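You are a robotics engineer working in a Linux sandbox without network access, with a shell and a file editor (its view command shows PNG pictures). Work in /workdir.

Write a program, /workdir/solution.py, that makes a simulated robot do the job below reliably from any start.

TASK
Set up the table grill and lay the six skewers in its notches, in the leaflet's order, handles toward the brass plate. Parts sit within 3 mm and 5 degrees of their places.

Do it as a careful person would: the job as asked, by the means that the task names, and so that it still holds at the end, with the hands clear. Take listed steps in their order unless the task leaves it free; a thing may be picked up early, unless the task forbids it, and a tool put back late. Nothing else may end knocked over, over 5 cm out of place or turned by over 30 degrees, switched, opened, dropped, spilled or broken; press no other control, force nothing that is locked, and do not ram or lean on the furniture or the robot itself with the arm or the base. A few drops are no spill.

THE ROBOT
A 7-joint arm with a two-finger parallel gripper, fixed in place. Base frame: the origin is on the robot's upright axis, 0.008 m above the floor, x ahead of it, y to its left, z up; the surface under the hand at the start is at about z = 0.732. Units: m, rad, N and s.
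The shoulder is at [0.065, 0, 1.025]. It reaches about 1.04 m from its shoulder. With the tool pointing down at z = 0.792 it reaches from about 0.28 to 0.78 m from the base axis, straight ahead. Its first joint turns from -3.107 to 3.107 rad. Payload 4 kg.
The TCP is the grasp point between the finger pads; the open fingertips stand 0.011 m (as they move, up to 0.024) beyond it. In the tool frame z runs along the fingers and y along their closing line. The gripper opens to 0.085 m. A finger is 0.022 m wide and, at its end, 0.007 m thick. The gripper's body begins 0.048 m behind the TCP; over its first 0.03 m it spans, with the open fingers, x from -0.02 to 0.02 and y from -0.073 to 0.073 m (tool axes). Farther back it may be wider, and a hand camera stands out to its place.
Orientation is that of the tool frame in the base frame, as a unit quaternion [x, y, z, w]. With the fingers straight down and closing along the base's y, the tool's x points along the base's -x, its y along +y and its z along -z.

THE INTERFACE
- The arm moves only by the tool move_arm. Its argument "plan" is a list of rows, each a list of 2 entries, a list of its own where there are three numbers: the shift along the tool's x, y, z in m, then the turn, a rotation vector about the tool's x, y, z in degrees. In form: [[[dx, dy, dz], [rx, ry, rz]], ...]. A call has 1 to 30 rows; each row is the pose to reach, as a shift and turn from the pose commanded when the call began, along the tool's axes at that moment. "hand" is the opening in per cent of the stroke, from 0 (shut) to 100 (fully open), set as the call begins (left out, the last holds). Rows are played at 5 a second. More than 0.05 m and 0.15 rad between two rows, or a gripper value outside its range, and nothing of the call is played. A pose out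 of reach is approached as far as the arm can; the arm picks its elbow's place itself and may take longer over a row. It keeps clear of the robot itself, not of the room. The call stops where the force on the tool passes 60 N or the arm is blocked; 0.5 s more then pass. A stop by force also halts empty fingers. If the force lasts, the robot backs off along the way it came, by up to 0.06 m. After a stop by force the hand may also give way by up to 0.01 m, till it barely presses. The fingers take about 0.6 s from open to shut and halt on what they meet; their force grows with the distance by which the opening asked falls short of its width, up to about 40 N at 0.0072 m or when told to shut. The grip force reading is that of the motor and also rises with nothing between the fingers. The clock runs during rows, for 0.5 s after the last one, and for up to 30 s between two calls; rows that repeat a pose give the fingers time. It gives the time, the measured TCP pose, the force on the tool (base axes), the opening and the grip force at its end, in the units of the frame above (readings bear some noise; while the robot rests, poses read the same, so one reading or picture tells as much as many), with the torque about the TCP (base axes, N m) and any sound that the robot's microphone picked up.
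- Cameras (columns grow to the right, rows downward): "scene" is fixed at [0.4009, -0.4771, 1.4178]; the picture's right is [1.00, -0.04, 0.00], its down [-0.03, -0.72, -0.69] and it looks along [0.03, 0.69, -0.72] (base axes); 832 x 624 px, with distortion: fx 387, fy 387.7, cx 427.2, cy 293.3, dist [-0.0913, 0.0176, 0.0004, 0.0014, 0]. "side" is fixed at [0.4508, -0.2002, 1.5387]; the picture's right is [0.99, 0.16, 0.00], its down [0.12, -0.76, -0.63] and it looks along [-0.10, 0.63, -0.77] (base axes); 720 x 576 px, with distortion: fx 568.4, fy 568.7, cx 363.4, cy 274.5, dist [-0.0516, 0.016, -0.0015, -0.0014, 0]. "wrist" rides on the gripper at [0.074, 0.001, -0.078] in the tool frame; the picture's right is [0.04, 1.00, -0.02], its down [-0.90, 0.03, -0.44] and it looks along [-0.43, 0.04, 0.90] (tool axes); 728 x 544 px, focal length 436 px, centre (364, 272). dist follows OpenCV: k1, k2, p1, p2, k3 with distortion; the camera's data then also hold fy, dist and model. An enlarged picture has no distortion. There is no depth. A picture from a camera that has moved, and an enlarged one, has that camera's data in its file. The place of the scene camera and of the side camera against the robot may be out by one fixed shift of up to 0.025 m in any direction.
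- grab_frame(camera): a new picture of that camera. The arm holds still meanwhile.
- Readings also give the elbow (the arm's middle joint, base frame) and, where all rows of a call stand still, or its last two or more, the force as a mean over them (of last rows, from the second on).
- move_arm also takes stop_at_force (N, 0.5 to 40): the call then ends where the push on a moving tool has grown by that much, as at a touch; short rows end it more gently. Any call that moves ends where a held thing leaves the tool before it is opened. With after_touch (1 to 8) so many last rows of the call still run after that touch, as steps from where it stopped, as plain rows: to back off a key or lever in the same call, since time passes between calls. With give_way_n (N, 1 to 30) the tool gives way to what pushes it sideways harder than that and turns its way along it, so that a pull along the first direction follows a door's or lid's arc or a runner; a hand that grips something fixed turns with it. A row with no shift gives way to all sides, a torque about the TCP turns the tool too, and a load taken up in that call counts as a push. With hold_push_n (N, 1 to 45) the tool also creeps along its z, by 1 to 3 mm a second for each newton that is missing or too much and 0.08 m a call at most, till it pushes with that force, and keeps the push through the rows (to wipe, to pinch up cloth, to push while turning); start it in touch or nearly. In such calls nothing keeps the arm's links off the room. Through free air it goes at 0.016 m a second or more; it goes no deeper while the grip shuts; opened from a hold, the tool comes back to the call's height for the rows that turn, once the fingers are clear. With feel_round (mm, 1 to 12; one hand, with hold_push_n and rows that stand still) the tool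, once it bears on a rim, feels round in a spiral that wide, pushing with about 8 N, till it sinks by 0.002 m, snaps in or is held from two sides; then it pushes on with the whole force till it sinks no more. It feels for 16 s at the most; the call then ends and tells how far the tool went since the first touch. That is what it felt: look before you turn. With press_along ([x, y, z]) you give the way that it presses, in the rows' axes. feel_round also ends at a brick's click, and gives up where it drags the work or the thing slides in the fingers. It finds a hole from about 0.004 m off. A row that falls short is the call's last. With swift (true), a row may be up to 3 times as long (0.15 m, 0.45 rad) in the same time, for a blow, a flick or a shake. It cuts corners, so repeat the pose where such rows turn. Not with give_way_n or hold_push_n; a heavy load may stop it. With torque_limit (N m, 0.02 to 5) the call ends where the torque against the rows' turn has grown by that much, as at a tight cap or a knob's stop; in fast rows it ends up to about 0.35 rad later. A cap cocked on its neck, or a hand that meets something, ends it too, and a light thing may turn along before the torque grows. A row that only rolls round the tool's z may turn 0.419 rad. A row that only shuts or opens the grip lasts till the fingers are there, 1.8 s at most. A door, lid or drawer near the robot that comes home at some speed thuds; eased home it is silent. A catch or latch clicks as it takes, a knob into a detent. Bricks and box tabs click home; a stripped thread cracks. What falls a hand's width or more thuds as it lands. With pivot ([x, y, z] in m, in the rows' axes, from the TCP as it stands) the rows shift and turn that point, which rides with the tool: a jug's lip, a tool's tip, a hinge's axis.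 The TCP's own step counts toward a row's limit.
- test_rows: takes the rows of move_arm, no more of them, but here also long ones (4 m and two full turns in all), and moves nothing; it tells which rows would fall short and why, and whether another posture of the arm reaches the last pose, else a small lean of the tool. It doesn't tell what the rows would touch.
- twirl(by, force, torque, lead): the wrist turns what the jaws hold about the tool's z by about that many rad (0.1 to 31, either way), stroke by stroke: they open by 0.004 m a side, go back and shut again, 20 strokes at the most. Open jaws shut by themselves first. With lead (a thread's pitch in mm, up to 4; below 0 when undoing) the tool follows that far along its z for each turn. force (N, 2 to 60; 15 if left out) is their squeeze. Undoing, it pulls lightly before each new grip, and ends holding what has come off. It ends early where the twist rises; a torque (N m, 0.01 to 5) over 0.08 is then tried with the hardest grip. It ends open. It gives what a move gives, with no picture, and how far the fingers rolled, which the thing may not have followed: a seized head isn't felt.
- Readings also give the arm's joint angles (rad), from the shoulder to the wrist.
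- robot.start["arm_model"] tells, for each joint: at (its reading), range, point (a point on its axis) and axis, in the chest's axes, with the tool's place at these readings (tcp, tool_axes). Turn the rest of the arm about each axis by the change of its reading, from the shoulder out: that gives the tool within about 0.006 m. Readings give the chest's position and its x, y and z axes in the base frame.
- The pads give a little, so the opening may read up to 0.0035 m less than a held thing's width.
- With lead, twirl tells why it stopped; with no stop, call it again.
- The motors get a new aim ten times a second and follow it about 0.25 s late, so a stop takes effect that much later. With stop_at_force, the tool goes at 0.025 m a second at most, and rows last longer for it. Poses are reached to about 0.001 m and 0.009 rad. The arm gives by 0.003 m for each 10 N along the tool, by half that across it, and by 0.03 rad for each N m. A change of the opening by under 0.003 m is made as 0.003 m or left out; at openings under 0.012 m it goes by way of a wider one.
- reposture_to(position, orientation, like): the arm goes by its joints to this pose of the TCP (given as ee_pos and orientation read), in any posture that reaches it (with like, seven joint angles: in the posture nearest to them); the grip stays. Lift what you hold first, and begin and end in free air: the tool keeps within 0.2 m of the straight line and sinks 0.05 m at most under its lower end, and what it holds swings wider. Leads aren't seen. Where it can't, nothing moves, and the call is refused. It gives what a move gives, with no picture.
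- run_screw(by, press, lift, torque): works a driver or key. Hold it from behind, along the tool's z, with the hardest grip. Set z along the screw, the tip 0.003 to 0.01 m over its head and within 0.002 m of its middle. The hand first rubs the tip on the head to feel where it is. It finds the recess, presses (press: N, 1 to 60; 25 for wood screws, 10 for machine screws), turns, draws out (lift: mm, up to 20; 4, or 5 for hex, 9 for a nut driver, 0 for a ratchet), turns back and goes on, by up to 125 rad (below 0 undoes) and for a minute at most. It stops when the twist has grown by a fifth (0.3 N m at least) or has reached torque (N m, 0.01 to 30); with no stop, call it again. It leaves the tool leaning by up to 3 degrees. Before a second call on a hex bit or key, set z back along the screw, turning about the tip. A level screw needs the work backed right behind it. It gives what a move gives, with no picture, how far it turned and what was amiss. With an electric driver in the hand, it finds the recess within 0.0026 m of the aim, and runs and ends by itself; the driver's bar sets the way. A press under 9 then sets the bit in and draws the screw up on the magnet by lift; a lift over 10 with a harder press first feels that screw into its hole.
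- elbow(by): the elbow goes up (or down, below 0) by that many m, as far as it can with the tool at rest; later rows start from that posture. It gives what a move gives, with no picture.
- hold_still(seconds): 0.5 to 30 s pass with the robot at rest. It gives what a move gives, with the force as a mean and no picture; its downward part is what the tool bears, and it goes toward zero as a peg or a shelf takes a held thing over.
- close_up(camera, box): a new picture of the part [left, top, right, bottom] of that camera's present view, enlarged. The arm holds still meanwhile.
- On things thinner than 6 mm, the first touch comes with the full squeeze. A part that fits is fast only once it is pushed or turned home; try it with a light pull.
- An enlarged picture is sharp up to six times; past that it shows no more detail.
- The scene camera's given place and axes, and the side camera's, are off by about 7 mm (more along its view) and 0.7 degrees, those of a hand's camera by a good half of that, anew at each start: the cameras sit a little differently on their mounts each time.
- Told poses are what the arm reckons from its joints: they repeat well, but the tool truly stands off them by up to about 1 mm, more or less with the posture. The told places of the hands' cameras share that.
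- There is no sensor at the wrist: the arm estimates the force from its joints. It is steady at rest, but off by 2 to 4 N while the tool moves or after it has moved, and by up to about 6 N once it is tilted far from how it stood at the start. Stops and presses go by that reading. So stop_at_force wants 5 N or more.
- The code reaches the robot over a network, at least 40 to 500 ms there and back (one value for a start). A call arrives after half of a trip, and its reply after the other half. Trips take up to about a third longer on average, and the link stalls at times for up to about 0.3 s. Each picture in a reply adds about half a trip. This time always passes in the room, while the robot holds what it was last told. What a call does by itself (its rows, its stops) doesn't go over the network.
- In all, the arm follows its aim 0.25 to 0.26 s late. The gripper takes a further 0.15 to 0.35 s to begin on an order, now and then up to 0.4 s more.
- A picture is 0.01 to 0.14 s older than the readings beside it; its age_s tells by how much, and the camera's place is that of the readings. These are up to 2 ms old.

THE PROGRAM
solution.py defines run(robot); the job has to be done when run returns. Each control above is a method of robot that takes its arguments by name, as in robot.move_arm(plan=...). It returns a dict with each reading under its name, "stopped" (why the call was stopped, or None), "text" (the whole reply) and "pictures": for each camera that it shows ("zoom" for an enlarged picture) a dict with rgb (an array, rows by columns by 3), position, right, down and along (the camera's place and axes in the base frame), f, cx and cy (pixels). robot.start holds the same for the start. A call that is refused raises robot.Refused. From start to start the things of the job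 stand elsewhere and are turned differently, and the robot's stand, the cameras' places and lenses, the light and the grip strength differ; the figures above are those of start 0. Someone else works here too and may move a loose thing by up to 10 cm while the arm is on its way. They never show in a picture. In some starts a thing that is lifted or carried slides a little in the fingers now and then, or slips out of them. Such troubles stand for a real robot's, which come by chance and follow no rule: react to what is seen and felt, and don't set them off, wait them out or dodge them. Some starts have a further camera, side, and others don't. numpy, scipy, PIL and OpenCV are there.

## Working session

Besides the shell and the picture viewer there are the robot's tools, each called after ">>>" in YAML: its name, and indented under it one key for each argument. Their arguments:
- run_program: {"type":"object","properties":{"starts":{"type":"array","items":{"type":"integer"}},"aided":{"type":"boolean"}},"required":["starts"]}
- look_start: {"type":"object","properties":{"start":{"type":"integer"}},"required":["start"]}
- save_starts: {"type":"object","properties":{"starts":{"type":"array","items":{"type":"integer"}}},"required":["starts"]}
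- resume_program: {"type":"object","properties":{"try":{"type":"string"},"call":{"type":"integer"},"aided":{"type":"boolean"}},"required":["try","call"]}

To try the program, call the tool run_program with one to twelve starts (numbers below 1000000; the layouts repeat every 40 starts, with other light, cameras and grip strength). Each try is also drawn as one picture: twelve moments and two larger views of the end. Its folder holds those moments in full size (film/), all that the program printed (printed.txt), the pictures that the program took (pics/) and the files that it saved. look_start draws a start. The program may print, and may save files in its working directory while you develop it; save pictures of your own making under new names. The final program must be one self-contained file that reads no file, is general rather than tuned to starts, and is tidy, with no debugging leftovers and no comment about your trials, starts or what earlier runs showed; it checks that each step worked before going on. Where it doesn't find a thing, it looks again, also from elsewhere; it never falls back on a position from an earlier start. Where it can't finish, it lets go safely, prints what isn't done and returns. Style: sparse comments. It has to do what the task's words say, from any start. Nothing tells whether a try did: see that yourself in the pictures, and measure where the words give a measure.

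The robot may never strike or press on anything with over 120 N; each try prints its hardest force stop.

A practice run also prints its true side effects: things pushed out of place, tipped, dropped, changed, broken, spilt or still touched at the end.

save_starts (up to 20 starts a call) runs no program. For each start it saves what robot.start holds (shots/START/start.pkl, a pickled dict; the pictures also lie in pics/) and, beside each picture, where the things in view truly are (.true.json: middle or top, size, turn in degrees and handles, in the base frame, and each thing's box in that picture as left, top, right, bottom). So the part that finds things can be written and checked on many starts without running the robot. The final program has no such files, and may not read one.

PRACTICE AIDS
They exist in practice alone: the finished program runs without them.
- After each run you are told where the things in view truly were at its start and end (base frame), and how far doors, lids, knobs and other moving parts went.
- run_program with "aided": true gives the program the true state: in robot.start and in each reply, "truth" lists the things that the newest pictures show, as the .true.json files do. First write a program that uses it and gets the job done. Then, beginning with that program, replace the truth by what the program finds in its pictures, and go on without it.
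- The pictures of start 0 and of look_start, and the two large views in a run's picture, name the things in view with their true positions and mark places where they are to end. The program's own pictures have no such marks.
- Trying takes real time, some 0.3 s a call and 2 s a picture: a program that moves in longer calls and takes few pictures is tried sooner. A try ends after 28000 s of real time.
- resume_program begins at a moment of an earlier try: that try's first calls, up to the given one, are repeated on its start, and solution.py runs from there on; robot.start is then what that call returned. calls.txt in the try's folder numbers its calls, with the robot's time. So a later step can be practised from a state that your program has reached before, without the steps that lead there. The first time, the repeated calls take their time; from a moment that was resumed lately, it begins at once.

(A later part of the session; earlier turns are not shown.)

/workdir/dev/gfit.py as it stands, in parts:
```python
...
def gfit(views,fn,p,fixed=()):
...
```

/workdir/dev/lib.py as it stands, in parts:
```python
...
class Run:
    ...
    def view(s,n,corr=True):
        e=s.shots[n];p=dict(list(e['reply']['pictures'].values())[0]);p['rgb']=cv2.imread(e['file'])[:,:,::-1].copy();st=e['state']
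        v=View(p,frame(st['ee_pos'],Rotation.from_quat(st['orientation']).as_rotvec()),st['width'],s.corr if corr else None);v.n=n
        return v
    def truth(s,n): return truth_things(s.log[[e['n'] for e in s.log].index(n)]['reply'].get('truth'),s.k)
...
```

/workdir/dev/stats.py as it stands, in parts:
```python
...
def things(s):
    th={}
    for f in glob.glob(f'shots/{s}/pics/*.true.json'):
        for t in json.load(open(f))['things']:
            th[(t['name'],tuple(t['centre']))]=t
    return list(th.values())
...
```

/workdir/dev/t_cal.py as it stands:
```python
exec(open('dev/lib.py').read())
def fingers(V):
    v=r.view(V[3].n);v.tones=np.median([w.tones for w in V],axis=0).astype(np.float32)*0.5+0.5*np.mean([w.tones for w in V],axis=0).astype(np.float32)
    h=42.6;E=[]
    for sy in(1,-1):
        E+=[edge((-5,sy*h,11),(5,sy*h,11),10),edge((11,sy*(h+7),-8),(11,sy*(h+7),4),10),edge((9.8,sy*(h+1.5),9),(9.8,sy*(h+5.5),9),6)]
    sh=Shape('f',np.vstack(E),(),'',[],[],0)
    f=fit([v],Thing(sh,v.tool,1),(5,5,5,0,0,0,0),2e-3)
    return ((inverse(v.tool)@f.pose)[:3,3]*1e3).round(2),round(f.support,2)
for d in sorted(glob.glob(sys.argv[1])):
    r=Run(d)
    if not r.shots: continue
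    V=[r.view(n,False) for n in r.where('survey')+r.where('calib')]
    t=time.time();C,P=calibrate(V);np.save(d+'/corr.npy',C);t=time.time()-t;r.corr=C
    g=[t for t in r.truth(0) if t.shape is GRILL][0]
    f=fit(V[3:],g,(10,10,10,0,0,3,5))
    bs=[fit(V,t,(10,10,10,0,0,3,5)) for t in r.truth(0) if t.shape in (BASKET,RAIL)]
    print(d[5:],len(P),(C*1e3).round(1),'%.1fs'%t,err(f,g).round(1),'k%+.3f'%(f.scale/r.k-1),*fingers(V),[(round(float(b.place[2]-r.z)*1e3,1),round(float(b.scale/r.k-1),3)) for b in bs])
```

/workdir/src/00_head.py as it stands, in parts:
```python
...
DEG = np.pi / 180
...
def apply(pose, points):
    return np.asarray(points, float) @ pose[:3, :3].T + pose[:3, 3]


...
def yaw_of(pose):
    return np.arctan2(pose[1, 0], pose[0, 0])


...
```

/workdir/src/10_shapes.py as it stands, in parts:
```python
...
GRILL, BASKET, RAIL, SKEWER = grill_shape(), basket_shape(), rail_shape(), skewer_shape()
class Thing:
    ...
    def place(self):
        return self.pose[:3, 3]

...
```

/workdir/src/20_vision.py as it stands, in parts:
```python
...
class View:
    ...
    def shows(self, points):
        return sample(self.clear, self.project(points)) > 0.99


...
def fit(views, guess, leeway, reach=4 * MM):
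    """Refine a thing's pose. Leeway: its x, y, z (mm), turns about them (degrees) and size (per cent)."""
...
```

```bash
cd /workdir && sed -i 's/    h=42.6;E=\[\]/    h=42.6;E=[];v.clear[:]=1/' dev/t_cal.py && python3 dev/t_cal.py 'runs/005_*' | cut -c1-135; cat > dev/gfit2.py <<'E'
import sys;sys.path.insert(0,'dev')
import gfit as G
exec(open('dev/lib.py').read())
from stats import things
for nm in ('table grill','charcoal basket','notched rail','mince skewer'):
    print(nm,np.mean([np.array([t for t in things(s) if t['name']==nm][0]['size'])/[t for t in things(s) if t['name']=='notched rail'][0]['size'][0]*262 for s in range(40)],axis=0).round(2))
for d in sorted(glob.glob('runs/005_*')):
    r=Run(d)
    if not r.shots: continue
    V=[r.view(n) for n in r.shots]
    for v in V: v.R=v.pose[:3,:3];v.p=v.pose[:3,3]
    k=np.mean([t.raw['size'][0]/0.262 for t in r.truth(0) if t.shape is RAIL]+[r.k*300/299.5])
    G.print=lambda a,b:print(' '.join('%s %.1f'%(n,x/k) for n,x in a.items() if n not in('x','y','yaw')))
    for sh,fn,p in ((GRILL,G.grill,dict(ox=134,oy=63.4,h=74.5,ix=128.4,iy=50,hx=149.6,hy=30,hz=66,fz=28,px=121.5,py=56.7,pz=86,pr=2.8)),(RAIL,G.rail,dict(px=121.5,sh=16,pr=3.5,L=131,w=7,pitch=40,v=5.8,e=113,h=26)),(BASKET,G.basket,dict(ox=59.8,oy=46.8,h=27,tx=7,ty=12,tz=48))):
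        f=fit(V,[t for t in r.truth(0) if t.shape is sh][0],(10,10,10,0,0,3,5))
        G.gfit([v for v in V if v.shows(apply(f.pose,sh.points*k)).mean()>0.85],fn,dict(x=f.place[0]*1e3,y=f.place[1]*1e3,z=r.z*1e3,yaw=yaw_of(f.pose)/DEG,**{a:b*k for a,b in p.items()}),['z'])
E
python3 dev/gfit2.py | sort -s -k1,1 -k2,2n
```

```text
005_start22 145 [ 0.2 -0.7 -1.4  3.5  2.3 -5.3 -2.7] 2.3s [-1.3  0.  -2.1  0.3] k+0.008 [-0.14 -0.14 -0.29] 0.91 [(-0.5, 0.006), (-1.1,
005_start37 484 [ 2.8 -2.7  5.2 -2.8  0.5 -0.8  4.9] 3.4s [-0.1  1.  -3.3  0.2] k+0.008 [ 0.54 -0.13 -0.95] 0.93 [(-2.1, 0.005), (-1.6,
005_start6 121 [ 0.9  1.7 -1.6  4.3 -7.4 -0.7  1.3] 1.8s [ 0.7 -0.5 -2.5  0.2] k+0.005 [-0.2   0.5   0.35] 0.93 [(-1.7, 0.003), (-2.1, 
005_start8 185 [ 1.7 -0.6  8.9  3.6  2.2 -6.3  3.3] 1.6s [ 0.5  0.3 -1.5 -0.5] k+0.007 [ 0.11  0.18 -0.78] 0.96 [(-0.7, 0.01), (-1.4, 0
005_start9 500 [-1.9 -1.  -5.5  8.5 -2.7  0.5  0.8] 3.7s [-0.8 -0.1 -2.4  0.2] k+0.004 [-0.23  0.15 -0.49] 0.93 [(-1.9, 0.006), (-1.3, 
charcoal basket [122.02  96.06  49.92]
mince skewer [ 20.97 202.    20.97]
notched rail [262.    13.84  26.01]
ox 59.7 oy 46.7 h 25.8 tx 6.8 ty 12.2 tz 49.2
ox 59.9 oy 46.9 h 26.0 tx 5.9 ty 11.6 tz 49.1
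ox 59.9 oy 47.0 h 25.6 tx 7.4 ty 12.2 tz 47.8
ox 60.0 oy 47.1 h 26.5 tx 7.3 ty 12.4 tz 48.6
ox 60.1 oy 46.9 h 26.0 tx 5.9 ty 11.3 tz 49.0
ox 133.9 oy 63.3 h 75.8 ix 128.2 iy 49.8 hx 148.8 hy 29.7 hz 66.9 fz 28.4 px 121.3 py 56.6 pz 86.7 pr 3.0
ox 134.1 oy 63.4 h 74.8 ix 128.5 iy 49.9 hx 149.1 hy 29.7 hz 65.8 fz 27.3 px 121.5 py 56.7 pz 85.6 pr 2.9
ox 134.4 oy 63.5 h 75.3 ix 128.8 iy 50.1 hx 149.6 hy 29.8 hz 66.0 fz 26.7 px 121.8 py 56.9 pz 85.9 pr 2.8
ox 134.5 oy 63.5 h 74.2 ix 129.0 iy 50.1 hx 149.6 hy 29.9 hz 65.3 fz 25.9 px 121.8 py 57.0 pz 85.2 pr 3.0
ox 134.8 oy 63.7 h 74.7 ix 129.2 iy 50.3 hx 149.8 hy 29.9 hz 65.6 fz 26.2 px 122.1 py 57.1 pz 85.5 pr 3.0
px 121.2 sh 17.8 pr 3.0 L 130.3 w 7.2 pitch 39.8 v 5.7 e 114.3 h 27.5
px 121.4 sh 16.8 pr 2.5 L 130.8 w 7.7 pitch 40.0 v 5.6 e 115.4 h 25.5
px 121.6 sh 16.5 pr 2.5 L 130.9 w 7.6 pitch 39.8 v 5.5 e 112.7 h 26.5
px 121.6 sh 16.5 pr 2.9 L 130.8 w 7.3 pitch 39.9 v 5.7 e 114.9 h 26.4
px 122.0 sh 16.4 pr 2.8 L 131.2 w 7.3 pitch 40.0 v 5.7 e 113.2 h 26.3
table grill [299.99 127.97  86.92]
```

```bash
cd /workdir && ls && ls src dev runs
```

```text
dev
pics
runs
shots
solution.py
src
start0
view
dev:
base.py
cal.py
collect.py
geo.py
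geo2.py
gfit.py
gfit2.py
leaf.py
lib.py
lm.py
ls.py
m.py
mont.py
stats.py
t_cal.py
t_det.py
t_f.py
wrap.py

runs:
003_start0
004_start1
005_start14
005_start22
005_start37
005_start6
005_start8
005_start9

src:
00_head.py
10_shapes.py
20_vision.py
30_detect.py
40_arm.py
```

```bash
cd /workdir && cat src/00_head.py src/10_shapes.py
```

```text
"""Set up the table grill: two baskets, two rails, then six skewers in the leaflet's order."""
import itertools

import cv2
import numpy as np
from scipy import fft, ndimage
from scipy.optimize import least_squares
from scipy.sparse import coo_matrix
from scipy.sparse.csgraph import connected_components
from scipy.spatial.transform import Rotation

MM = 0.001
DEG = np.pi / 180
UP = np.array([0.0, 0.0, 1.0])


class Trouble(Exception):
    """A step did not work out."""


# ---------------------------------------------------------------- poses (4 x 4 matrices)

def wrap(angle):
    return (angle + np.pi) % (2 * np.pi) - np.pi


def unit(v):
    return v / np.maximum(np.linalg.norm(v, axis=-1, keepdims=True), 1e-12)


def heading(angle):
    return np.array([np.cos(angle), np.sin(angle), 0.0])


def frame(shift=(0, 0, 0), turn=(0, 0, 0)):
    pose = np.eye(4)
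    pose[:3, :3] = Rotation.from_rotvec(turn).as_matrix()
    pose[:3, 3] = shift
    return pose


def inverse(pose):
    return np.linalg.inv(pose)


def apply(pose, points):
    return np.asarray(points, float) @ pose[:3, :3].T + pose[:3, 3]


def turn_of(pose):
    return Rotation.from_matrix(pose[:3, :3]).as_rotvec()


def yaw_of(pose):
    return np.arctan2(pose[1, 0], pose[0, 0])


def raised(pose, height):
    return frame(UP * height) @ pose


def apart(a, b):
    """Distance and angle between two poses."""
    step = inverse(a) @ b
    return np.linalg.norm(step[:3, 3]), np.linalg.norm(turn_of(step))


HALF_TURN = frame(turn=UP * np.pi)


# ---------------------------------------------------------------- the parts, in mm at nominal size

RIM, FLOOR, PIN_TOP = 76.0, 29.0, 87.0
PIN_X, PIN_Y, BAY_X = 121.5, 56.7, 65.6
RAIL_TOP, NOTCH_FLOOR, NOTCH_PITCH = 26.0, 16.0, 40.0
BASKET_RIM, TAB_TOP = 27.7, 49.5
FOOD_R, HANDLE_R, ROD_R = 10.5, 5.9, 1.6


def edge(a, b, count, weight=1.0, ridge=0, radius=0.0):
    """Samples on a straight edge; with a radius, on the outline of a rod round it."""
    a, b = np.array(a, float), np.array(b, float)
    along = (np.arange(count)[:, None] + 0.5) / count
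    return np.c_[a + along * (b - a), np.tile([*unit(b - a), weight, ridge, radius], (count, 1))]


def arc(centre, radius, degrees, weight=1.0):
    return np.array([[*(centre + radius * heading(a * DEG)), *heading((a + 90) * DEG), weight, 0, 0]
                     for a in degrees])


def mirrored(edges):
    return np.vstack([np.vstack(edges) * [x, y, 1, x, y, 1, 1, 1, 1] for x in (1, -1) for y in (1, -1)])


class Shape:
    """Edges seen from above, boxes of known tone (x0, x1, half width, sign) and solid boxes."""

    def __init__(self, name, edges, levels, tone, patches, solids, turns):
        self.name, self.levels, self.tone, self.patches, self.turns = name, levels, tone, patches, turns
        self.points, self.tangents = edges[:, :3] * MM, edges[:, 3:6]
        self.weights, self.ridge, self.radius = edges[:, 6], edges[:, 7] > 0, edges[:, 8] * MM
        self.solids = np.array(solids, float) * MM


def grill_shape():
    edges = [edge((0, 63.4, RIM), (132, 63.4, RIM), 20), edge((134, 32, RIM), (134, 62, RIM), 8),
             edge((134, 0, RIM), (134, 28, RIM), 4, 0.3), edge((0, 50, RIM), (126, 50, RIM), 12, 0.5),
             edge((128.4, 0, RIM), (128.4, 48, RIM), 8, 0.5), edge((149.6, 0, 67), (149.6, 28, 67), 6),
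             edge((140, 29.8, 67), (148, 29.8, 67), 2),
             arc(np.array([PIN_X, PIN_Y, PIN_TOP - 0.4]), 2.8, range(0, 360, 45), 0.5)]
    return Shape("grill", mirrored(edges), (RIM, 67), "dark", [(-130, 130, 60, 1), (-150, 150, 85, -1)],
                 [((-134, -64, 0), (134, 64, RIM + RAIL_TOP)), ((-150, -30, 55), (150, 30, 67))], 180)


def basket_shape():
    edges = [edge((0, 46.8, BASKET_RIM), (55, 46.8, BASKET_RIM), 12, ridge=1),
             edge((59.8, 0, BASKET_RIM), (59.8, 42, BASKET_RIM), 10, ridge=1),
             edge((0, 12, TAB_TOP - 1), (5, 12, TAB_TOP - 1), 2, 0.4),
             edge((7, 0, TAB_TOP - 1), (7, 10, TAB_TOP - 1), 3, 0.4)]
    return Shape("basket", mirrored(edges), (BASKET_RIM, TAB_TOP - 1), "dark",
                 [(-56, 56, 43, 1), (-78, 78, 65, -1)],
                 [((-61, -48, 0), (61, 48, 28)), ((-7, -12, 0), (7, 12, 50))], 180)


def rail_shape():
    top, low = RAIL_TOP, NOTCH_FLOOR
    edges = [arc(np.array([PIN_X, 0, low]), 3.5, range(15, 150, 30)), edge((131, 0, low), (131, 6, low), 3, 1.5),
             edge((119, 7, low), (130, 7, low), 3)]
    for i in range(4):
        a = max(0.0, (i - 0.5) * NOTCH_PITCH + 5.8)
        b = min(113.0, (i + 0.5) * NOTCH_PITCH - 5.8)
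        edges += [edge((a + 0.5, 7, top), (b - 0.5, 7, top), int((b - a) / 4.5))]
        edges += [edge((x, 0, top), (x, 6, top), 2) for x in (a, b) if x]
    return Shape("rail", mirrored(edges), (top, low), "grey", [(-113, 113, 6, 1), (-113, 113, 16, -1)],
                 [((-131, -7, 0), (131, 7, top))], 180)


def skewer_shape():
    """The origin is the middle of the food; x runs from the handle to the tip."""
    edges = []
    for a, b, radius, count, weight in ((-120, -88, HANDLE_R, 10, 1), (-73, -43, ROD_R, 6, 0.6),
                                        (-34, 34, FOOD_R, 16, 0.6), (43, 68, ROD_R, 5, 0.5)):
        edges += [edge((a, 0, 0), (b, 0, 0), count, weight, radius=side * radius) for side in (1, -1)]
    edges += [edge((-126.4, -2.5, 0), (-126.4, 2.5, 0), 4, 1.5)]
    for side in (1, -1):
        edges += [edge((-75.6, side * 1.2, 0), (-75.6, side * 3.2, 0), 2, 1.5)]
        edges += [edge((x, side * 2.5, 0), (x, side * 5.5, 0), 2) for x in (-38.8, 38.8)]
    return Shape("skewer", np.vstack(edges), (0,), "food", [(-36, 36, 8, 1), (-50, 50, 19, -1)],
                 [((-39, -11, -11), (39, 11, 11)), ((-126, -6, -6), (-76, 6, 6)), ((-76, -2, -2), (76, 2, 2))], 360)


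GRILL, BASKET, RAIL, SKEWER = grill_shape(), basket_shape(), rail_shape(), skewer_shape()


class Thing:
    def __init__(self, shape, pose, scale, support=0.0, seen=0.0, kind=None):
        self.shape, self.pose, self.scale = shape, pose, scale
        self.support, self.seen, self.kind = support, seen, kind or shape.name

    @property
    def place(self):
        return self.pose[:3, 3]

    def at(self, pose):
        return Thing(self.shape, pose, self.scale, self.support, self.seen, self.kind)

    def point(self, millimetres):
        return apply(self.pose, np.asarray(millimetres) * MM * self.scale)

    def distance(self, points):
        """How far points are from this thing's solid boxes; negative inside."""
        local = apply(inverse(self.pose), points)[..., None, :]
        low, high = self.shape.solids[:, 0] * self.scale, self.shape.solids[:, 1] * self.scale
        gap = np.maximum(low - local, local - high)
        return (np.linalg.norm(np.maximum(gap, 0), axis=-1) + np.minimum(gap.max(-1), 0)).min(-1)
```

```bash
cd /workdir && cat src/20_vision.py
```

```text
# ---------------------------------------------------------------- pictures

STROKE = 0.085


def fingertip(opening):
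    """How far the fingertips stand beyond the TCP."""
    return np.sqrt(0.0575 ** 2 - (opening / 2 - 0.0056) ** 2) - 0.033


def finger_hulls(opening):
    """Corners of the convex pieces of both fingers, in tool axes."""
    half, tip = opening / 2, fingertip(opening)
    pad = [(0.012, half - 0.0005, tip + 0.001), (0.012, half + 0.009, tip + 0.001),
           (0.012, half - 0.0005, tip - 0.04), (0.012, half + 0.016, tip - 0.04)]
    knuckle = [(0.014, half + 0.002, tip - 0.036), (0.014, half + 0.018, tip - 0.034),
               (0.015, half + 0.033, tip - 0.047), (0.015, 0.063 + half / 4, -0.062 - half / 2),
               (0.021, half + 0.001, tip - 0.042), (0.021, 0.004, -0.08)]
    return [np.array([(sx * x, sy * y, z) for x, y, z in piece for sx in (1, -1)])
            for piece in (pad, knuckle) for sy in (1, -1)]


def sample(image, pixels):
    flat = np.nan_to_num(pixels.reshape(len(pixels), -1, 2)).clip(-1e4, 1e4).astype(np.float32)
    values = cv2.remap(image, flat, None, cv2.INTER_LINEAR, borderMode=cv2.BORDER_REPLICATE)
    return values.reshape(pixels.shape[:-1] + image.shape[2:])


def camera_pose(picture):
    axes = np.column_stack([picture["right"], picture["down"], picture["along"]])
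    return frame(picture["position"], Rotation.from_matrix(axes).as_rotvec())


class View:
    """A wrist picture. Its tones are log brightness, red over green, and green over blue."""

    def __init__(self, picture, tool, opening, correction):
        self.rgb, self.told_f = np.asarray(picture["rgb"]), picture["f"]
        self.centre = np.array([picture["cx"], picture["cy"]]) - 0.5
        self.told, self.tool, self.opening = camera_pose(picture), tool, opening
        logs = np.log(self.rgb.astype(np.float32) + 12)
        self.tones = logs @ np.float32([[1 / 3, 1, 0], [1 / 3, -1, 1], [1 / 3, 0, -1]])
        self.correct(correction)

    def correct(self, correction):
        error = np.zeros(7) if correction is None else correction
        self.pose, self.f = self.told @ frame(error[:3], error[3:6]), self.told_f * (1 + error[6])
        self.clear = np.zeros(self.rgb.shape[:2], np.float32)
        self.clear[4:-4, 4:-4] = 1
        for hull in finger_hulls(self.opening):
            self.hide(apply(self.tool, hull), 45 if correction is None else 7)

    def hide(self, corners, border=7):
        outline = cv2.convexHull(self.project(corners).clip(-5000, 5000).astype(np.int32))
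        cv2.fillConvexPoly(self.clear, outline, 0)
        cv2.polylines(self.clear, [outline], True, 0, border)

    def project(self, points):
        local = (points - self.pose[:3, 3]) @ self.pose[:3, :3]
        return local[..., :2] / np.maximum(local[..., 2:], 0.005) * self.f + self.centre

    def rays(self, pixels):
        return unit(np.c_[(pixels - self.centre) / self.f, np.ones(len(pixels))] @ self.pose[:3, :3].T)

    def shows(self, points):
        return sample(self.clear, self.project(points)) > 0.99


def landmarks(view):
    keys, codes = cv2.SIFT_create(2000, 3, 0.015, 10, 1.6, True).detectAndCompute(
        cv2.cvtColor(view.rgb, cv2.COLOR_RGB2GRAY), view.clear.astype(np.uint8))
    if len(keys) < 3:
        return np.zeros((0, 2)), np.zeros((0, 128))
    return np.array([key.pt for key in keys]), np.sqrt(codes / codes.sum(1, keepdims=True))


def link_landmarks(views, marks, tolerance):
    """Landmarks seen in three views or more: the track, view and pixel of each sighting."""
    first = np.cumsum([0] + [len(pixels) for pixels, _ in marks])
    rays = [view.rays(pixels) for view, (pixels, _) in zip(views, marks)]
    links = [np.zeros((2, 0), int)]
    for i, j in itertools.combinations(np.flatnonzero(np.diff(first)), 2):
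        base = views[j].pose[:3, 3] - views[i].pose[:3, 3]
        alike = (marks[i][1] @ marks[j][1].T) * (np.abs(unit(np.cross(base, rays[i])) @ rays[j].T) < tolerance)
        best, top = alike.argmax(1), np.partition(alike, -2, axis=1)
        a = np.flatnonzero((alike.argmax(0)[best] == np.arange(len(best))) & (top[:, -1] > 0.88)
                           & (1 - top[:, -1] < 0.7 * (1 - top[:, -2])))
        b = best[a]
        across = np.cross(rays[i][a], rays[j][b])
        depth = (np.cross(base, rays[j][b]) * across).sum(1) / ((across ** 2).sum(1) + 1e-12)
        near = (depth > 0.15) & (depth < 1.2)
        links.append(np.array([a[near] + first[i], b[near] + first[j]]))
    links = np.hstack(links)
    count, track = connected_components(coo_matrix((np.ones(links.shape[1]), tuple(links)), (first[-1],) * 2), False)
    which = np.repeat(np.arange(len(views)), np.diff(first))
    table = np.zeros((count, len(views)), int)
    np.add.at(table, (track, which), 1)
    good = ((table.max(1) == 1) & (table.sum(1) >= 3))[track]
    return track[good], which[good], np.vstack([pixels for pixels, _ in marks])[good]


def adjust_bundle(views, track, which, pixels, correction, spreads):
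    told = np.array([view.told for view in views])

    def triangulate(x):
        slopes = (pixels - views[0].centre) / (views[0].told_f * (1 + x[6]))
        cameras = (told @ frame(x[:3], x[3:6]))[which]
        axes, eye = cameras[:, :3, :3], cameras[:, :3, 3]
        ray = unit(np.einsum("nij,nj->ni", axes, np.c_[slopes, np.ones(len(slopes))]))
        weight = np.ones(len(ray))
        for _ in range(2):
            flat = (np.eye(3) - ray[:, :, None] * ray[:, None, :]) * weight[:, None, None]
            left, right = np.zeros((track.max() + 1, 3, 3)), np.zeros((track.max() + 1, 3, 1))
            np.add.at(left, track, flat)
            np.add.at(right, track, flat @ eye[..., None])
            points = np.linalg.solve(left + 1e-9 * np.eye(3), right)[..., 0]
            weight = 1 / ((points[track] - eye) ** 2).sum(1)
        local = np.einsum("nij,ni->nj", axes, points[track] - eye)
        return points, (local[:, :2] / local[:, 2:] - slopes) * views[0].told_f

    for spread in spreads:
        kept, track = np.unique(track, return_inverse=True)
        if len(kept) < 20:
            raise Trouble("too few landmarks to calibrate the hand camera")
        correction = least_squares(lambda x: triangulate(x)[1].ravel(), correction, loss="cauchy",
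                                   f_scale=spread, x_scale=MM, max_nfev=15).x
        points, errors = triangulate(correction)
        worst = np.zeros(len(points))
        np.maximum.at(worst, track, np.linalg.norm(errors, axis=1))
        keep = worst[track] < 3 * spread
        track, which, pixels = track[keep], which[keep], pixels[keep]
    return correction, points[worst < 1]


def calibrate(views):
    """The camera's error (shift, turn, focal length) that makes all views agree, and the landmarks' places."""
    marks, correction = [landmarks(view) for view in views], np.zeros(7)
    for tolerance, spreads in ((0.08, (4, 1, 0.5)), (0.006, (0.6, 0.4, 0.4))):
        correction, points = adjust_bundle(views, *link_landmarks(views, marks, tolerance), correction, spreads)
        for view in views:
            view.correct(correction)
    return correction, points


# ---------------------------------------------------------------- fitting a shape to the edges in pictures

EDGE_GAIN = {"skewer": (0.6, 1.5, 1.5)}


def match_edges(view, thing, reach):
    """For each edge sample: its place, the picture's normal there, how far off the edge is, how clear it is."""
    shape, eye = thing.shape, view.pose[:3, 3]
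    points = apply(thing.pose, shape.points * thing.scale)
    tangents = shape.tangents @ thing.pose[:3, :3].T
    points = points + unit(np.cross(tangents, points - eye)) * (shape.radius * thing.scale)[:, None]
    pixels = view.project(points)
    along = unit(view.project(points + tangents * MM) - pixels)
    normal = along[:, ::-1] * [1, -1]
    per_pixel = np.maximum((points - eye) @ view.pose[:3, 2], 0.03) / view.f
    shown = sample(view.clear, pixels) > 0.99
    span = np.clip(reach / per_pixel, 1.5, 40)[:, None]
    steps = np.arange(-2 * int(span.max()) - 10, 2 * int(span.max()) + 11) / 2
    line = pixels[:, None] + steps[:, None] * normal[:, None]
    profile = np.mean([sample(view.tones, line + along[:, None] * side) for side in (-2, -1, 0, 1, 2)], axis=0)
    slope = ndimage.gaussian_filter1d(profile, 1.7, axis=1, order=1) * EDGE_GAIN.get(shape.name, (1, 1.3, 1.3))
    strength = 2 * np.linalg.norm(slope, axis=2)
    if shape.ridge.any():
        width = np.clip(1.6 * MM / np.median(per_pixel), 2, 8)
        bright = profile[shape.ridge, :, 0]
        crest = ndimage.gaussian_filter1d(bright, width, axis=1) - ndimage.gaussian_filter1d(bright, 1.6 * width, axis=1)
        strength[shape.ridge] = np.maximum(crest, 0)
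    peak = (strength >= np.roll(strength, 1, 1)) & (strength > np.roll(strength, -1, 1)) & (np.abs(steps) <= span)
    merit = (peak & (sample(view.clear, line) > 0.99)) * strength / (strength + 0.08) * np.exp(-0.8 * (steps / span) ** 2)
    rows, best = np.arange(len(points)), merit.argmax(1).clip(1, len(steps) - 2)
    a, b, c = (strength[rows, best + i] for i in (-1, 0, 1))
    offset = (steps[best] + np.clip(0.25 * (a - c) / np.minimum(a - 2 * b + c, -1e-9), -0.5, 0.5)) * per_pixel
    clarity = b * b / (b * b + 0.03 ** 2) * (merit[rows, best] > 0) * shown
    direction = np.c_[normal, -((pixels - view.centre) * normal).sum(1) / view.f] @ view.pose[:3, :3].T
    return points, direction, offset, clarity, shown, np.hypot(0.5 * per_pixel, 0.25 * MM)


def fit(views, guess, leeway, reach=4 * MM):
    """Refine a thing's pose. Leeway: its x, y, z (mm), turns about them (degrees) and size (per cent)."""
    leeway = np.maximum(np.array(leeway) * [MM, MM, MM, DEG, DEG, DEG, 0.01], 1e-7)
    thing, change, weights = guess.at(guess.pose), np.zeros(7), guess.shape.weights
    for span in [reach, *np.geomspace(reach, MM, 5)]:
        matches = [match_edges(view, thing, span) for view in views]
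        points, direction, offset, clarity, shown, noise = (np.concatenate(part) for part in zip(*matches))
        local, direction = apply(inverse(thing.pose), points), direction @ thing.pose[:3, :3]
        jacobian = np.c_[direction, np.cross(local, direction), (local * direction).sum(1)]
        share, step = np.tile(weights, len(views)), np.zeros(7)
        for soft in (span, span / 2, span / 4, span / 4):
            miss = offset - jacobian @ step
            weight = 0.25 * share * clarity / noise ** 2 / (1 + miss ** 2 / (soft ** 2 + noise ** 2)) ** 2
            step = np.linalg.solve(jacobian.T @ (jacobian * weight[:, None]) + np.diag(leeway ** -2),
                                   jacobian.T @ (weight * offset) - change / leeway ** 2)
        change += step
        thing.pose, thing.scale = thing.pose @ frame(step[:3], step[3:6]), thing.scale * (1 + step[6])
    agree = clarity * np.exp(-0.5 * ((offset - jacobian @ step) / (2 * noise)) ** 2)
    thing.support = (share * agree).sum() / max((share * shown).sum(), 1e-9)
    thing.seen = (weights * shown.reshape(len(views), -1).any(0)).sum() / weights.sum()
    return thing
```

```bash
cd /workdir && cat src/30_detect.py src/40_arm.py
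```

```text
# ---------------------------------------------------------------- searching a picture for a shape

FLAT = (20, 20, 0, 0, 0, 10, 0)


class Palette:
    """The tones of white and of the table top under this light."""

    def __init__(self, views, table):
        grid = np.stack(np.meshgrid(*[np.arange(-1, 1, 0.008)] * 2, [table]), -1).reshape(-1, 1, 3)
        grid = grid[np.abs(np.hypot(grid[:, 0, 0], grid[:, 0, 1]) - 0.62) < 0.2][::2]
        tones = np.vstack([sample(cv2.blur(v.tones, (5, 5)), v.project(grid))[v.shows(grid)] for v in views])
        tones = tones[tones[:, 0] < np.log(250)]
        bright = tones[tones[:, 0] > np.percentile(tones[:, 0], 75)]
        warmth = bright[:, 1:].sum(1)
        self.white = np.median(bright[warmth <= np.percentile(warmth, 30)], axis=0)
        warm = (tones - self.white)[:, 1:].sum(1) > 0.25
        self.wood = np.median(tones[warm] if warm.any() else tones, axis=0)

    def likeness(self, tone, tones):
        colour, wood = (tones - self.white)[..., 1:], (self.wood - self.white)[1:]
        if tone == "food":
            beyond = colour - np.clip(colour @ wood / (wood @ wood), 0, 1)[..., None] * wood
            return np.clip(np.linalg.norm(beyond, axis=-1) / 0.25 - 0.3, 0, 1)
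        grey = np.clip(1.5 - 1.6 * np.linalg.norm(colour, axis=-1) / np.linalg.norm(wood), 0, 1)
        return grey if tone == "grey" else grey * np.clip((self.wood[0] + 0.35 - tones[..., 0]) / 0.35, 0, 1)

    def food(self, view, points):
        """Which food shows at these points, by the vote of their hues."""
        colour = (sample(cv2.blur(view.tones, (3, 3)), view.project(points)) - self.white)[view.shows(points), 1:]
        hue = np.arctan2(colour[:, 1], colour[:, 0])[np.linalg.norm(colour, axis=1) > 0.25] / DEG
        votes = {"mince": np.sum((hue > -25) & (hue < 38)), "chicken": np.sum((hue > 48) & (hue < 95)),
                 "pepper": np.sum(hue > 105)}
        kind = max(votes, key=votes.get)
        return kind if votes[kind] > 0.3 * max(len(colour), 10) else None


def plane_maps(view, palette, tone, grid):
    """Edge directions (as doubled angles) and a tone on a grid of points, at half the grid's resolution."""
    pixels = view.project(grid)
    tones = cv2.GaussianBlur(sample(view.tones, pixels), (0, 0), 0.8)
    shown = cv2.erode(sample(view.clear, pixels), np.ones((3, 3)))
    dx, dy = (cv2.Sobel(tones, -1, i, 1 - i, scale=1 / 8) for i in (1, 0))
    power = (dx * dx + dy * dy).sum(2) + 0.05 ** 2
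    maps = [(dx * dx - dy * dy).sum(2) / power * shown, 2 * (dx * dy).sum(2) / power * shown]
    maps = [m - 0.7 * cv2.blur(m, (21, 21)) for m in maps] + [(palette.likeness(tone, tones) - 0.3) * shown]
    return [cv2.GaussianBlur(m.astype(np.float32), (0, 0), 1.2)[::2, ::2] for m in maps]


def templates(shape, scale, yaw, cell, size):
    """The counterparts of plane_maps for each level of a shape, wrapped round the origin."""
    spin = frame(turn=UP * yaw)[:2, :2]

    def stamp(points, values):
        image = np.zeros(size, np.float32)
        at = np.round(points @ spin.T * scale / cell).astype(int)
        np.add.at(image, (at[:, 1] % size[0], at[:, 0] % size[1]), values)
        return image

    doubled = 2 * (np.arctan2(shape.tangents[:, 1], shape.tangents[:, 0]) + yaw) + np.pi
    on_level = [np.abs(shape.points[:, 2] - level * MM) < 0.1 * MM for level in shape.levels]
    weights = shape.weights / shape.weights[np.any(on_level, axis=0)].sum()
    outline = (shape.points + np.cross(shape.tangents, UP) * shape.radius[:, None])[:, :2]
    images = [stamp(outline[on], (weights * wave(doubled))[on]) for on in on_level for wave in (np.cos, np.sin)]
    pitch = 0.7 * cell / scale / MM
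    spots = np.stack(np.meshgrid(np.arange(-160, 160, pitch), np.arange(-90, 90, pitch)), -1).reshape(-1, 2)
    sign = np.zeros(len(spots))
    for low, high, half, value in shape.patches[::-1]:
        sign[(spots[:, 0] > low) & (spots[:, 0] < high) & (np.abs(spots[:, 1]) < half)] = value
    values = 0.4 * ((sign > 0) / (sign > 0).sum() - (sign < 0) / (sign < 0).sum())
    return images + [stamp(spots[sign != 0] * MM, values[sign != 0])]


def search(view, palette, shape, plane, scales, count, radius=0.6, cell=2.5 * MM, yaws=None):
    """The likeliest poses of a shape that lies on a plane, within a radius of the plane's origin."""
    coarse = np.stack(np.meshgrid(*[np.linspace(-radius, radius, 41)] * 2, [0]), -1)[:, :, 0]
    shown = coarse[view.shows(apply(plane, coarse))]
    if len(shown) < 20:
        return []
    low, high = shown.min(0) - radius / 20, shown.max(0) + radius / 20
    xs, ys = (np.arange(low[i], high[i], cell / 2) for i in (0, 1))
    layers = [plane_maps(view, palette, shape.tone,
                         apply(plane, np.stack(np.meshgrid(xs, ys, [level * MM * np.mean(scales)]), -1)[:, :, 0]))
              for level in shape.levels]
    maps = [m for layer in layers for m in layer[:2]] + [layers[0][2]]
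    rows, cols = maps[0].shape
    size = [fft.next_fast_len(n + int(0.16 * max(scales) / cell), True) for n in (rows, cols)]
    spectra = fft.rfft2(np.array(maps), size)
    options = list(itertools.product(scales, np.arange(0, shape.turns, 3) * DEG if yaws is None else yaws))
    best, choice = np.full((rows, cols), -1.0), np.zeros((rows, cols), int)
    for i, (scale, yaw) in enumerate(options):
        pattern = fft.rfft2(np.array(templates(shape, scale, yaw, cell, size)))
        score = fft.irfft2((spectra * pattern.conj()).sum(0), size)[:rows, :cols]
        choice[score > best] = i
        best = np.maximum(best, score)
    peaks = np.argwhere(best == ndimage.maximum_filter(best, 9))
    found = []
    for row, col in sorted(peaks, key=lambda at: -best[at[0], at[1]])[:count]:
        scale, yaw = options[choice[row, col]]
        found.append(Thing(shape, plane @ frame((xs[2 * col], ys[2 * row], 0), UP * yaw), scale, best[row, col]))
    return found


FOOD_SPOTS = np.array([(x, y, 5) for x in range(-32, 33, 2) for y in (-4, 0, 4)])


# ---------------------------------------------------------------- the arm

DOWN = np.diag([1.0, -1.0, -1.0, 1.0])


class Slipped(Trouble):
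    """The held thing has left the fingers."""


def split(pose):
    """A tool's orientation as a yaw, and a lean about a level axis that turns with the yaw."""
    upright = pose @ DOWN
    _, _, z, w = Rotation.from_matrix(upright[:3, :3]).as_quat()
    yaw = 2 * np.arctan2(z, w)
    return yaw, turn_of(frame(turn=-UP * yaw) @ upright)


class Arm:
    def __init__(self, robot):
        self.robot, self.correction = robot, None
        start, model = robot.start, robot.start["arm_model"]
        joints = np.array(model["point"])
        self.shoulder = np.array(start["chest position"]) + [*joints[0, :2], joints[1, 2]]
        self.reach = np.linalg.norm(joints[3] - joints[1]) + np.linalg.norm(joints[5] - joints[3]) - 0.015
        self.hand_length = np.linalg.norm(model["tcp"] - joints[5])
        self.note(start)
        self.aim = self.pose
        self.mount = inverse(self.pose) @ camera_pose(start["pictures"]["wrist"])

    def note(self, reply):
        self.pose = frame(reply["ee_pos"], Rotation.from_quat(reply["orientation"]).as_rotvec())
        self.opening, self.joints, self.reply = reply["width"], reply["joint angles"], reply

    def look(self):
        picture = self.robot.grab_frame(camera="wrist")["pictures"]["wrist"]
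        return View(picture, self.pose, self.opening, self.correction)

    def polar(self, point):
        x, y = (point - self.shoulder)[:2]
        return np.hypot(x, y), np.arctan2(y, x)

    def wrist(self, pose):
        return pose[:3, 3] - self.hand_length * pose[:3, 2]

    def spare_reach(self, pose):
        return self.reach - np.linalg.norm(self.wrist(pose) - self.shoulder)

    def twist(self, pose):
        """About what the last joint reads at this pose: nought with the camera on the far side."""
        return wrap(split(pose)[0] - self.polar(self.wrist(pose))[1])

    def facing(self, point, twist, lean):
        """A tool orientation for working at a point, with the fingers leaning away from the robot."""
        azimuth = self.polar(point)[1]
        return frame(turn=heading(azimuth - np.pi / 2) * lean) @ frame(turn=UP * (azimuth + twist)) @ DOWN

    def with_camera_at(self, eye, orientation):
        return self.within_reach(frame(eye - (orientation @ self.mount)[:3, 3]) @ orientation)

    def within_reach(self, pose):
        radius, azimuth = self.polar(self.wrist(pose))
        most = np.sqrt(max(self.reach ** 2 - (self.wrist(pose) - self.shoulder)[2] ** 2, 0.01))
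        return frame(heading(azimuth) * min(0, most - radius)) @ pose

    def play(self, poses, **options):
        """Run through these poses; tells why the arm stopped, if it did."""
        for first in range(0, len(poses), 30):
            chunk = poses[first:first + 30]
            steps = [inverse(self.aim) @ pose for pose in chunk]
            self.note(self.robot.move_arm(plan=[[s[:3, 3].tolist(), (turn_of(s) / DEG).tolist()] for s in steps],
                                          **options))
            shift, turn = apart(self.pose, chunk[-1])
            stopped = self.reply["stopped"]
            self.aim = self.pose if stopped or shift > 4 * MM or turn > 1.5 * DEG else chunk[-1]
            if stopped:
                return stopped
        return None

    @staticmethod
    def line(start, end, stride=0.035, swing=0.12):
        shift, turn = apart(start, end)
        count = max(1, int(np.ceil(max(shift / stride, turn / swing))))
        step = inverse(start) @ end
        return [start @ frame(step[:3, 3] * i / count, turn_of(step) * i / count) for i in range(1, count + 1)]

    def move(self, target, stride=0.035, **options):
        return self.play(self.line(self.aim, target, stride), **options)

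    def travel(self, target, height, radius):
        """Go up to a height, draw in to a radius, swing round the base, and come down on the target."""
        def state(pose, twist):
            distance, azimuth = self.polar(pose[:3, 3])
            yaw, lean = split(pose)
            return np.array([distance, azimuth, pose[2, 3], twist + wrap(yaw - azimuth - twist), *lean])

        def pose_at(s):
            place = [*(self.shoulder + s[0] * heading(s[1]))[:2], s[2]]
            return self.within_reach(frame(place, UP * (s[1] + s[3])) @ frame(turn=s[4:]) @ DOWN)

        start = state(self.aim, self.joints[6] + wrap(self.twist(self.aim) - self.joints[6]))
        end = state(target, self.twist(target))
        if abs(end[3] - start[3]) > 340 * DEG and abs(self.twist(target)) > 172 * DEG:
            end[3] = start[3] + wrap(end[3] - start[3])
        corners = [start, start.copy(), start.copy(), end.copy(), end.copy(), end]
        for corner in corners[1:5]:
            corner[2] = max(corner[2], height)
        if abs(end[3] - start[3]) > 30 * DEG or abs(end[1] - start[1]) > 10 * DEG:
            for corner in corners[2:4]:
                corner[0] = min(corner[0], radius + 0.7 * (corner[2] - height))
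        poses = [self.aim]
        for a, b in zip(corners, corners[1:]):
            count = int(np.ceil(np.linalg.norm((b - a) / [0.035, 0.06, 0.035, 0.115, 0.1, 0.1, 0.1]) - 1e-6))
            for i in range(1, count + 1):
                poses += self.line(poses[-1], pose_at(a + (b - a) * i / count), 0.048, 0.145)
        poses += self.line(poses[-1], target)
        return self.play(poses[1:])

    def settle(self, target, points, tolerance, tries):
        """Correct the aim until these points, fixed to the tool, stand where the target puts them."""
        for _ in range(tries):
            if np.linalg.norm((apply(self.pose, points) - apply(target, points))[:, :2], axis=1).max() < tolerance:
                break
            error = inverse(self.pose) @ target
            stopped = self.move(self.aim @ frame(0.7 * error[:3, 3], 0.7 * turn_of(error)))
            if stopped:
                return stopped
        return None

    def grip(self, opening):
        self.play([self.aim], hand=float(np.clip(100 * opening / STROKE, 0, 100)))

    def unfold(self):
        """Take an elbow-up posture that leaves the last joint half a turn each way."""
        azimuth = self.polar(self.pose[:3, 3])[1]
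        for radius, rise in ((0.48, 0.15), (0.42, 0.2), (0.55, 0.12)):
            place = self.shoulder + radius * heading(azimuth) + rise * UP
            target = frame(place) @ self.facing(place, 0, 20 * DEG)
            try:
                self.note(self.robot.reposture_to(position=place.tolist(), like=[azimuth, 0.2, 0, 1.3, 0, 1.2, 0],
                                                  orientation=Rotation.from_matrix(target[:3, :3]).as_quat().tolist()))
            except self.robot.Refused:
                continue
            self.aim = self.pose if self.reply["stopped"] else target
            return
        raise Trouble("the arm found no way into its working posture")
```

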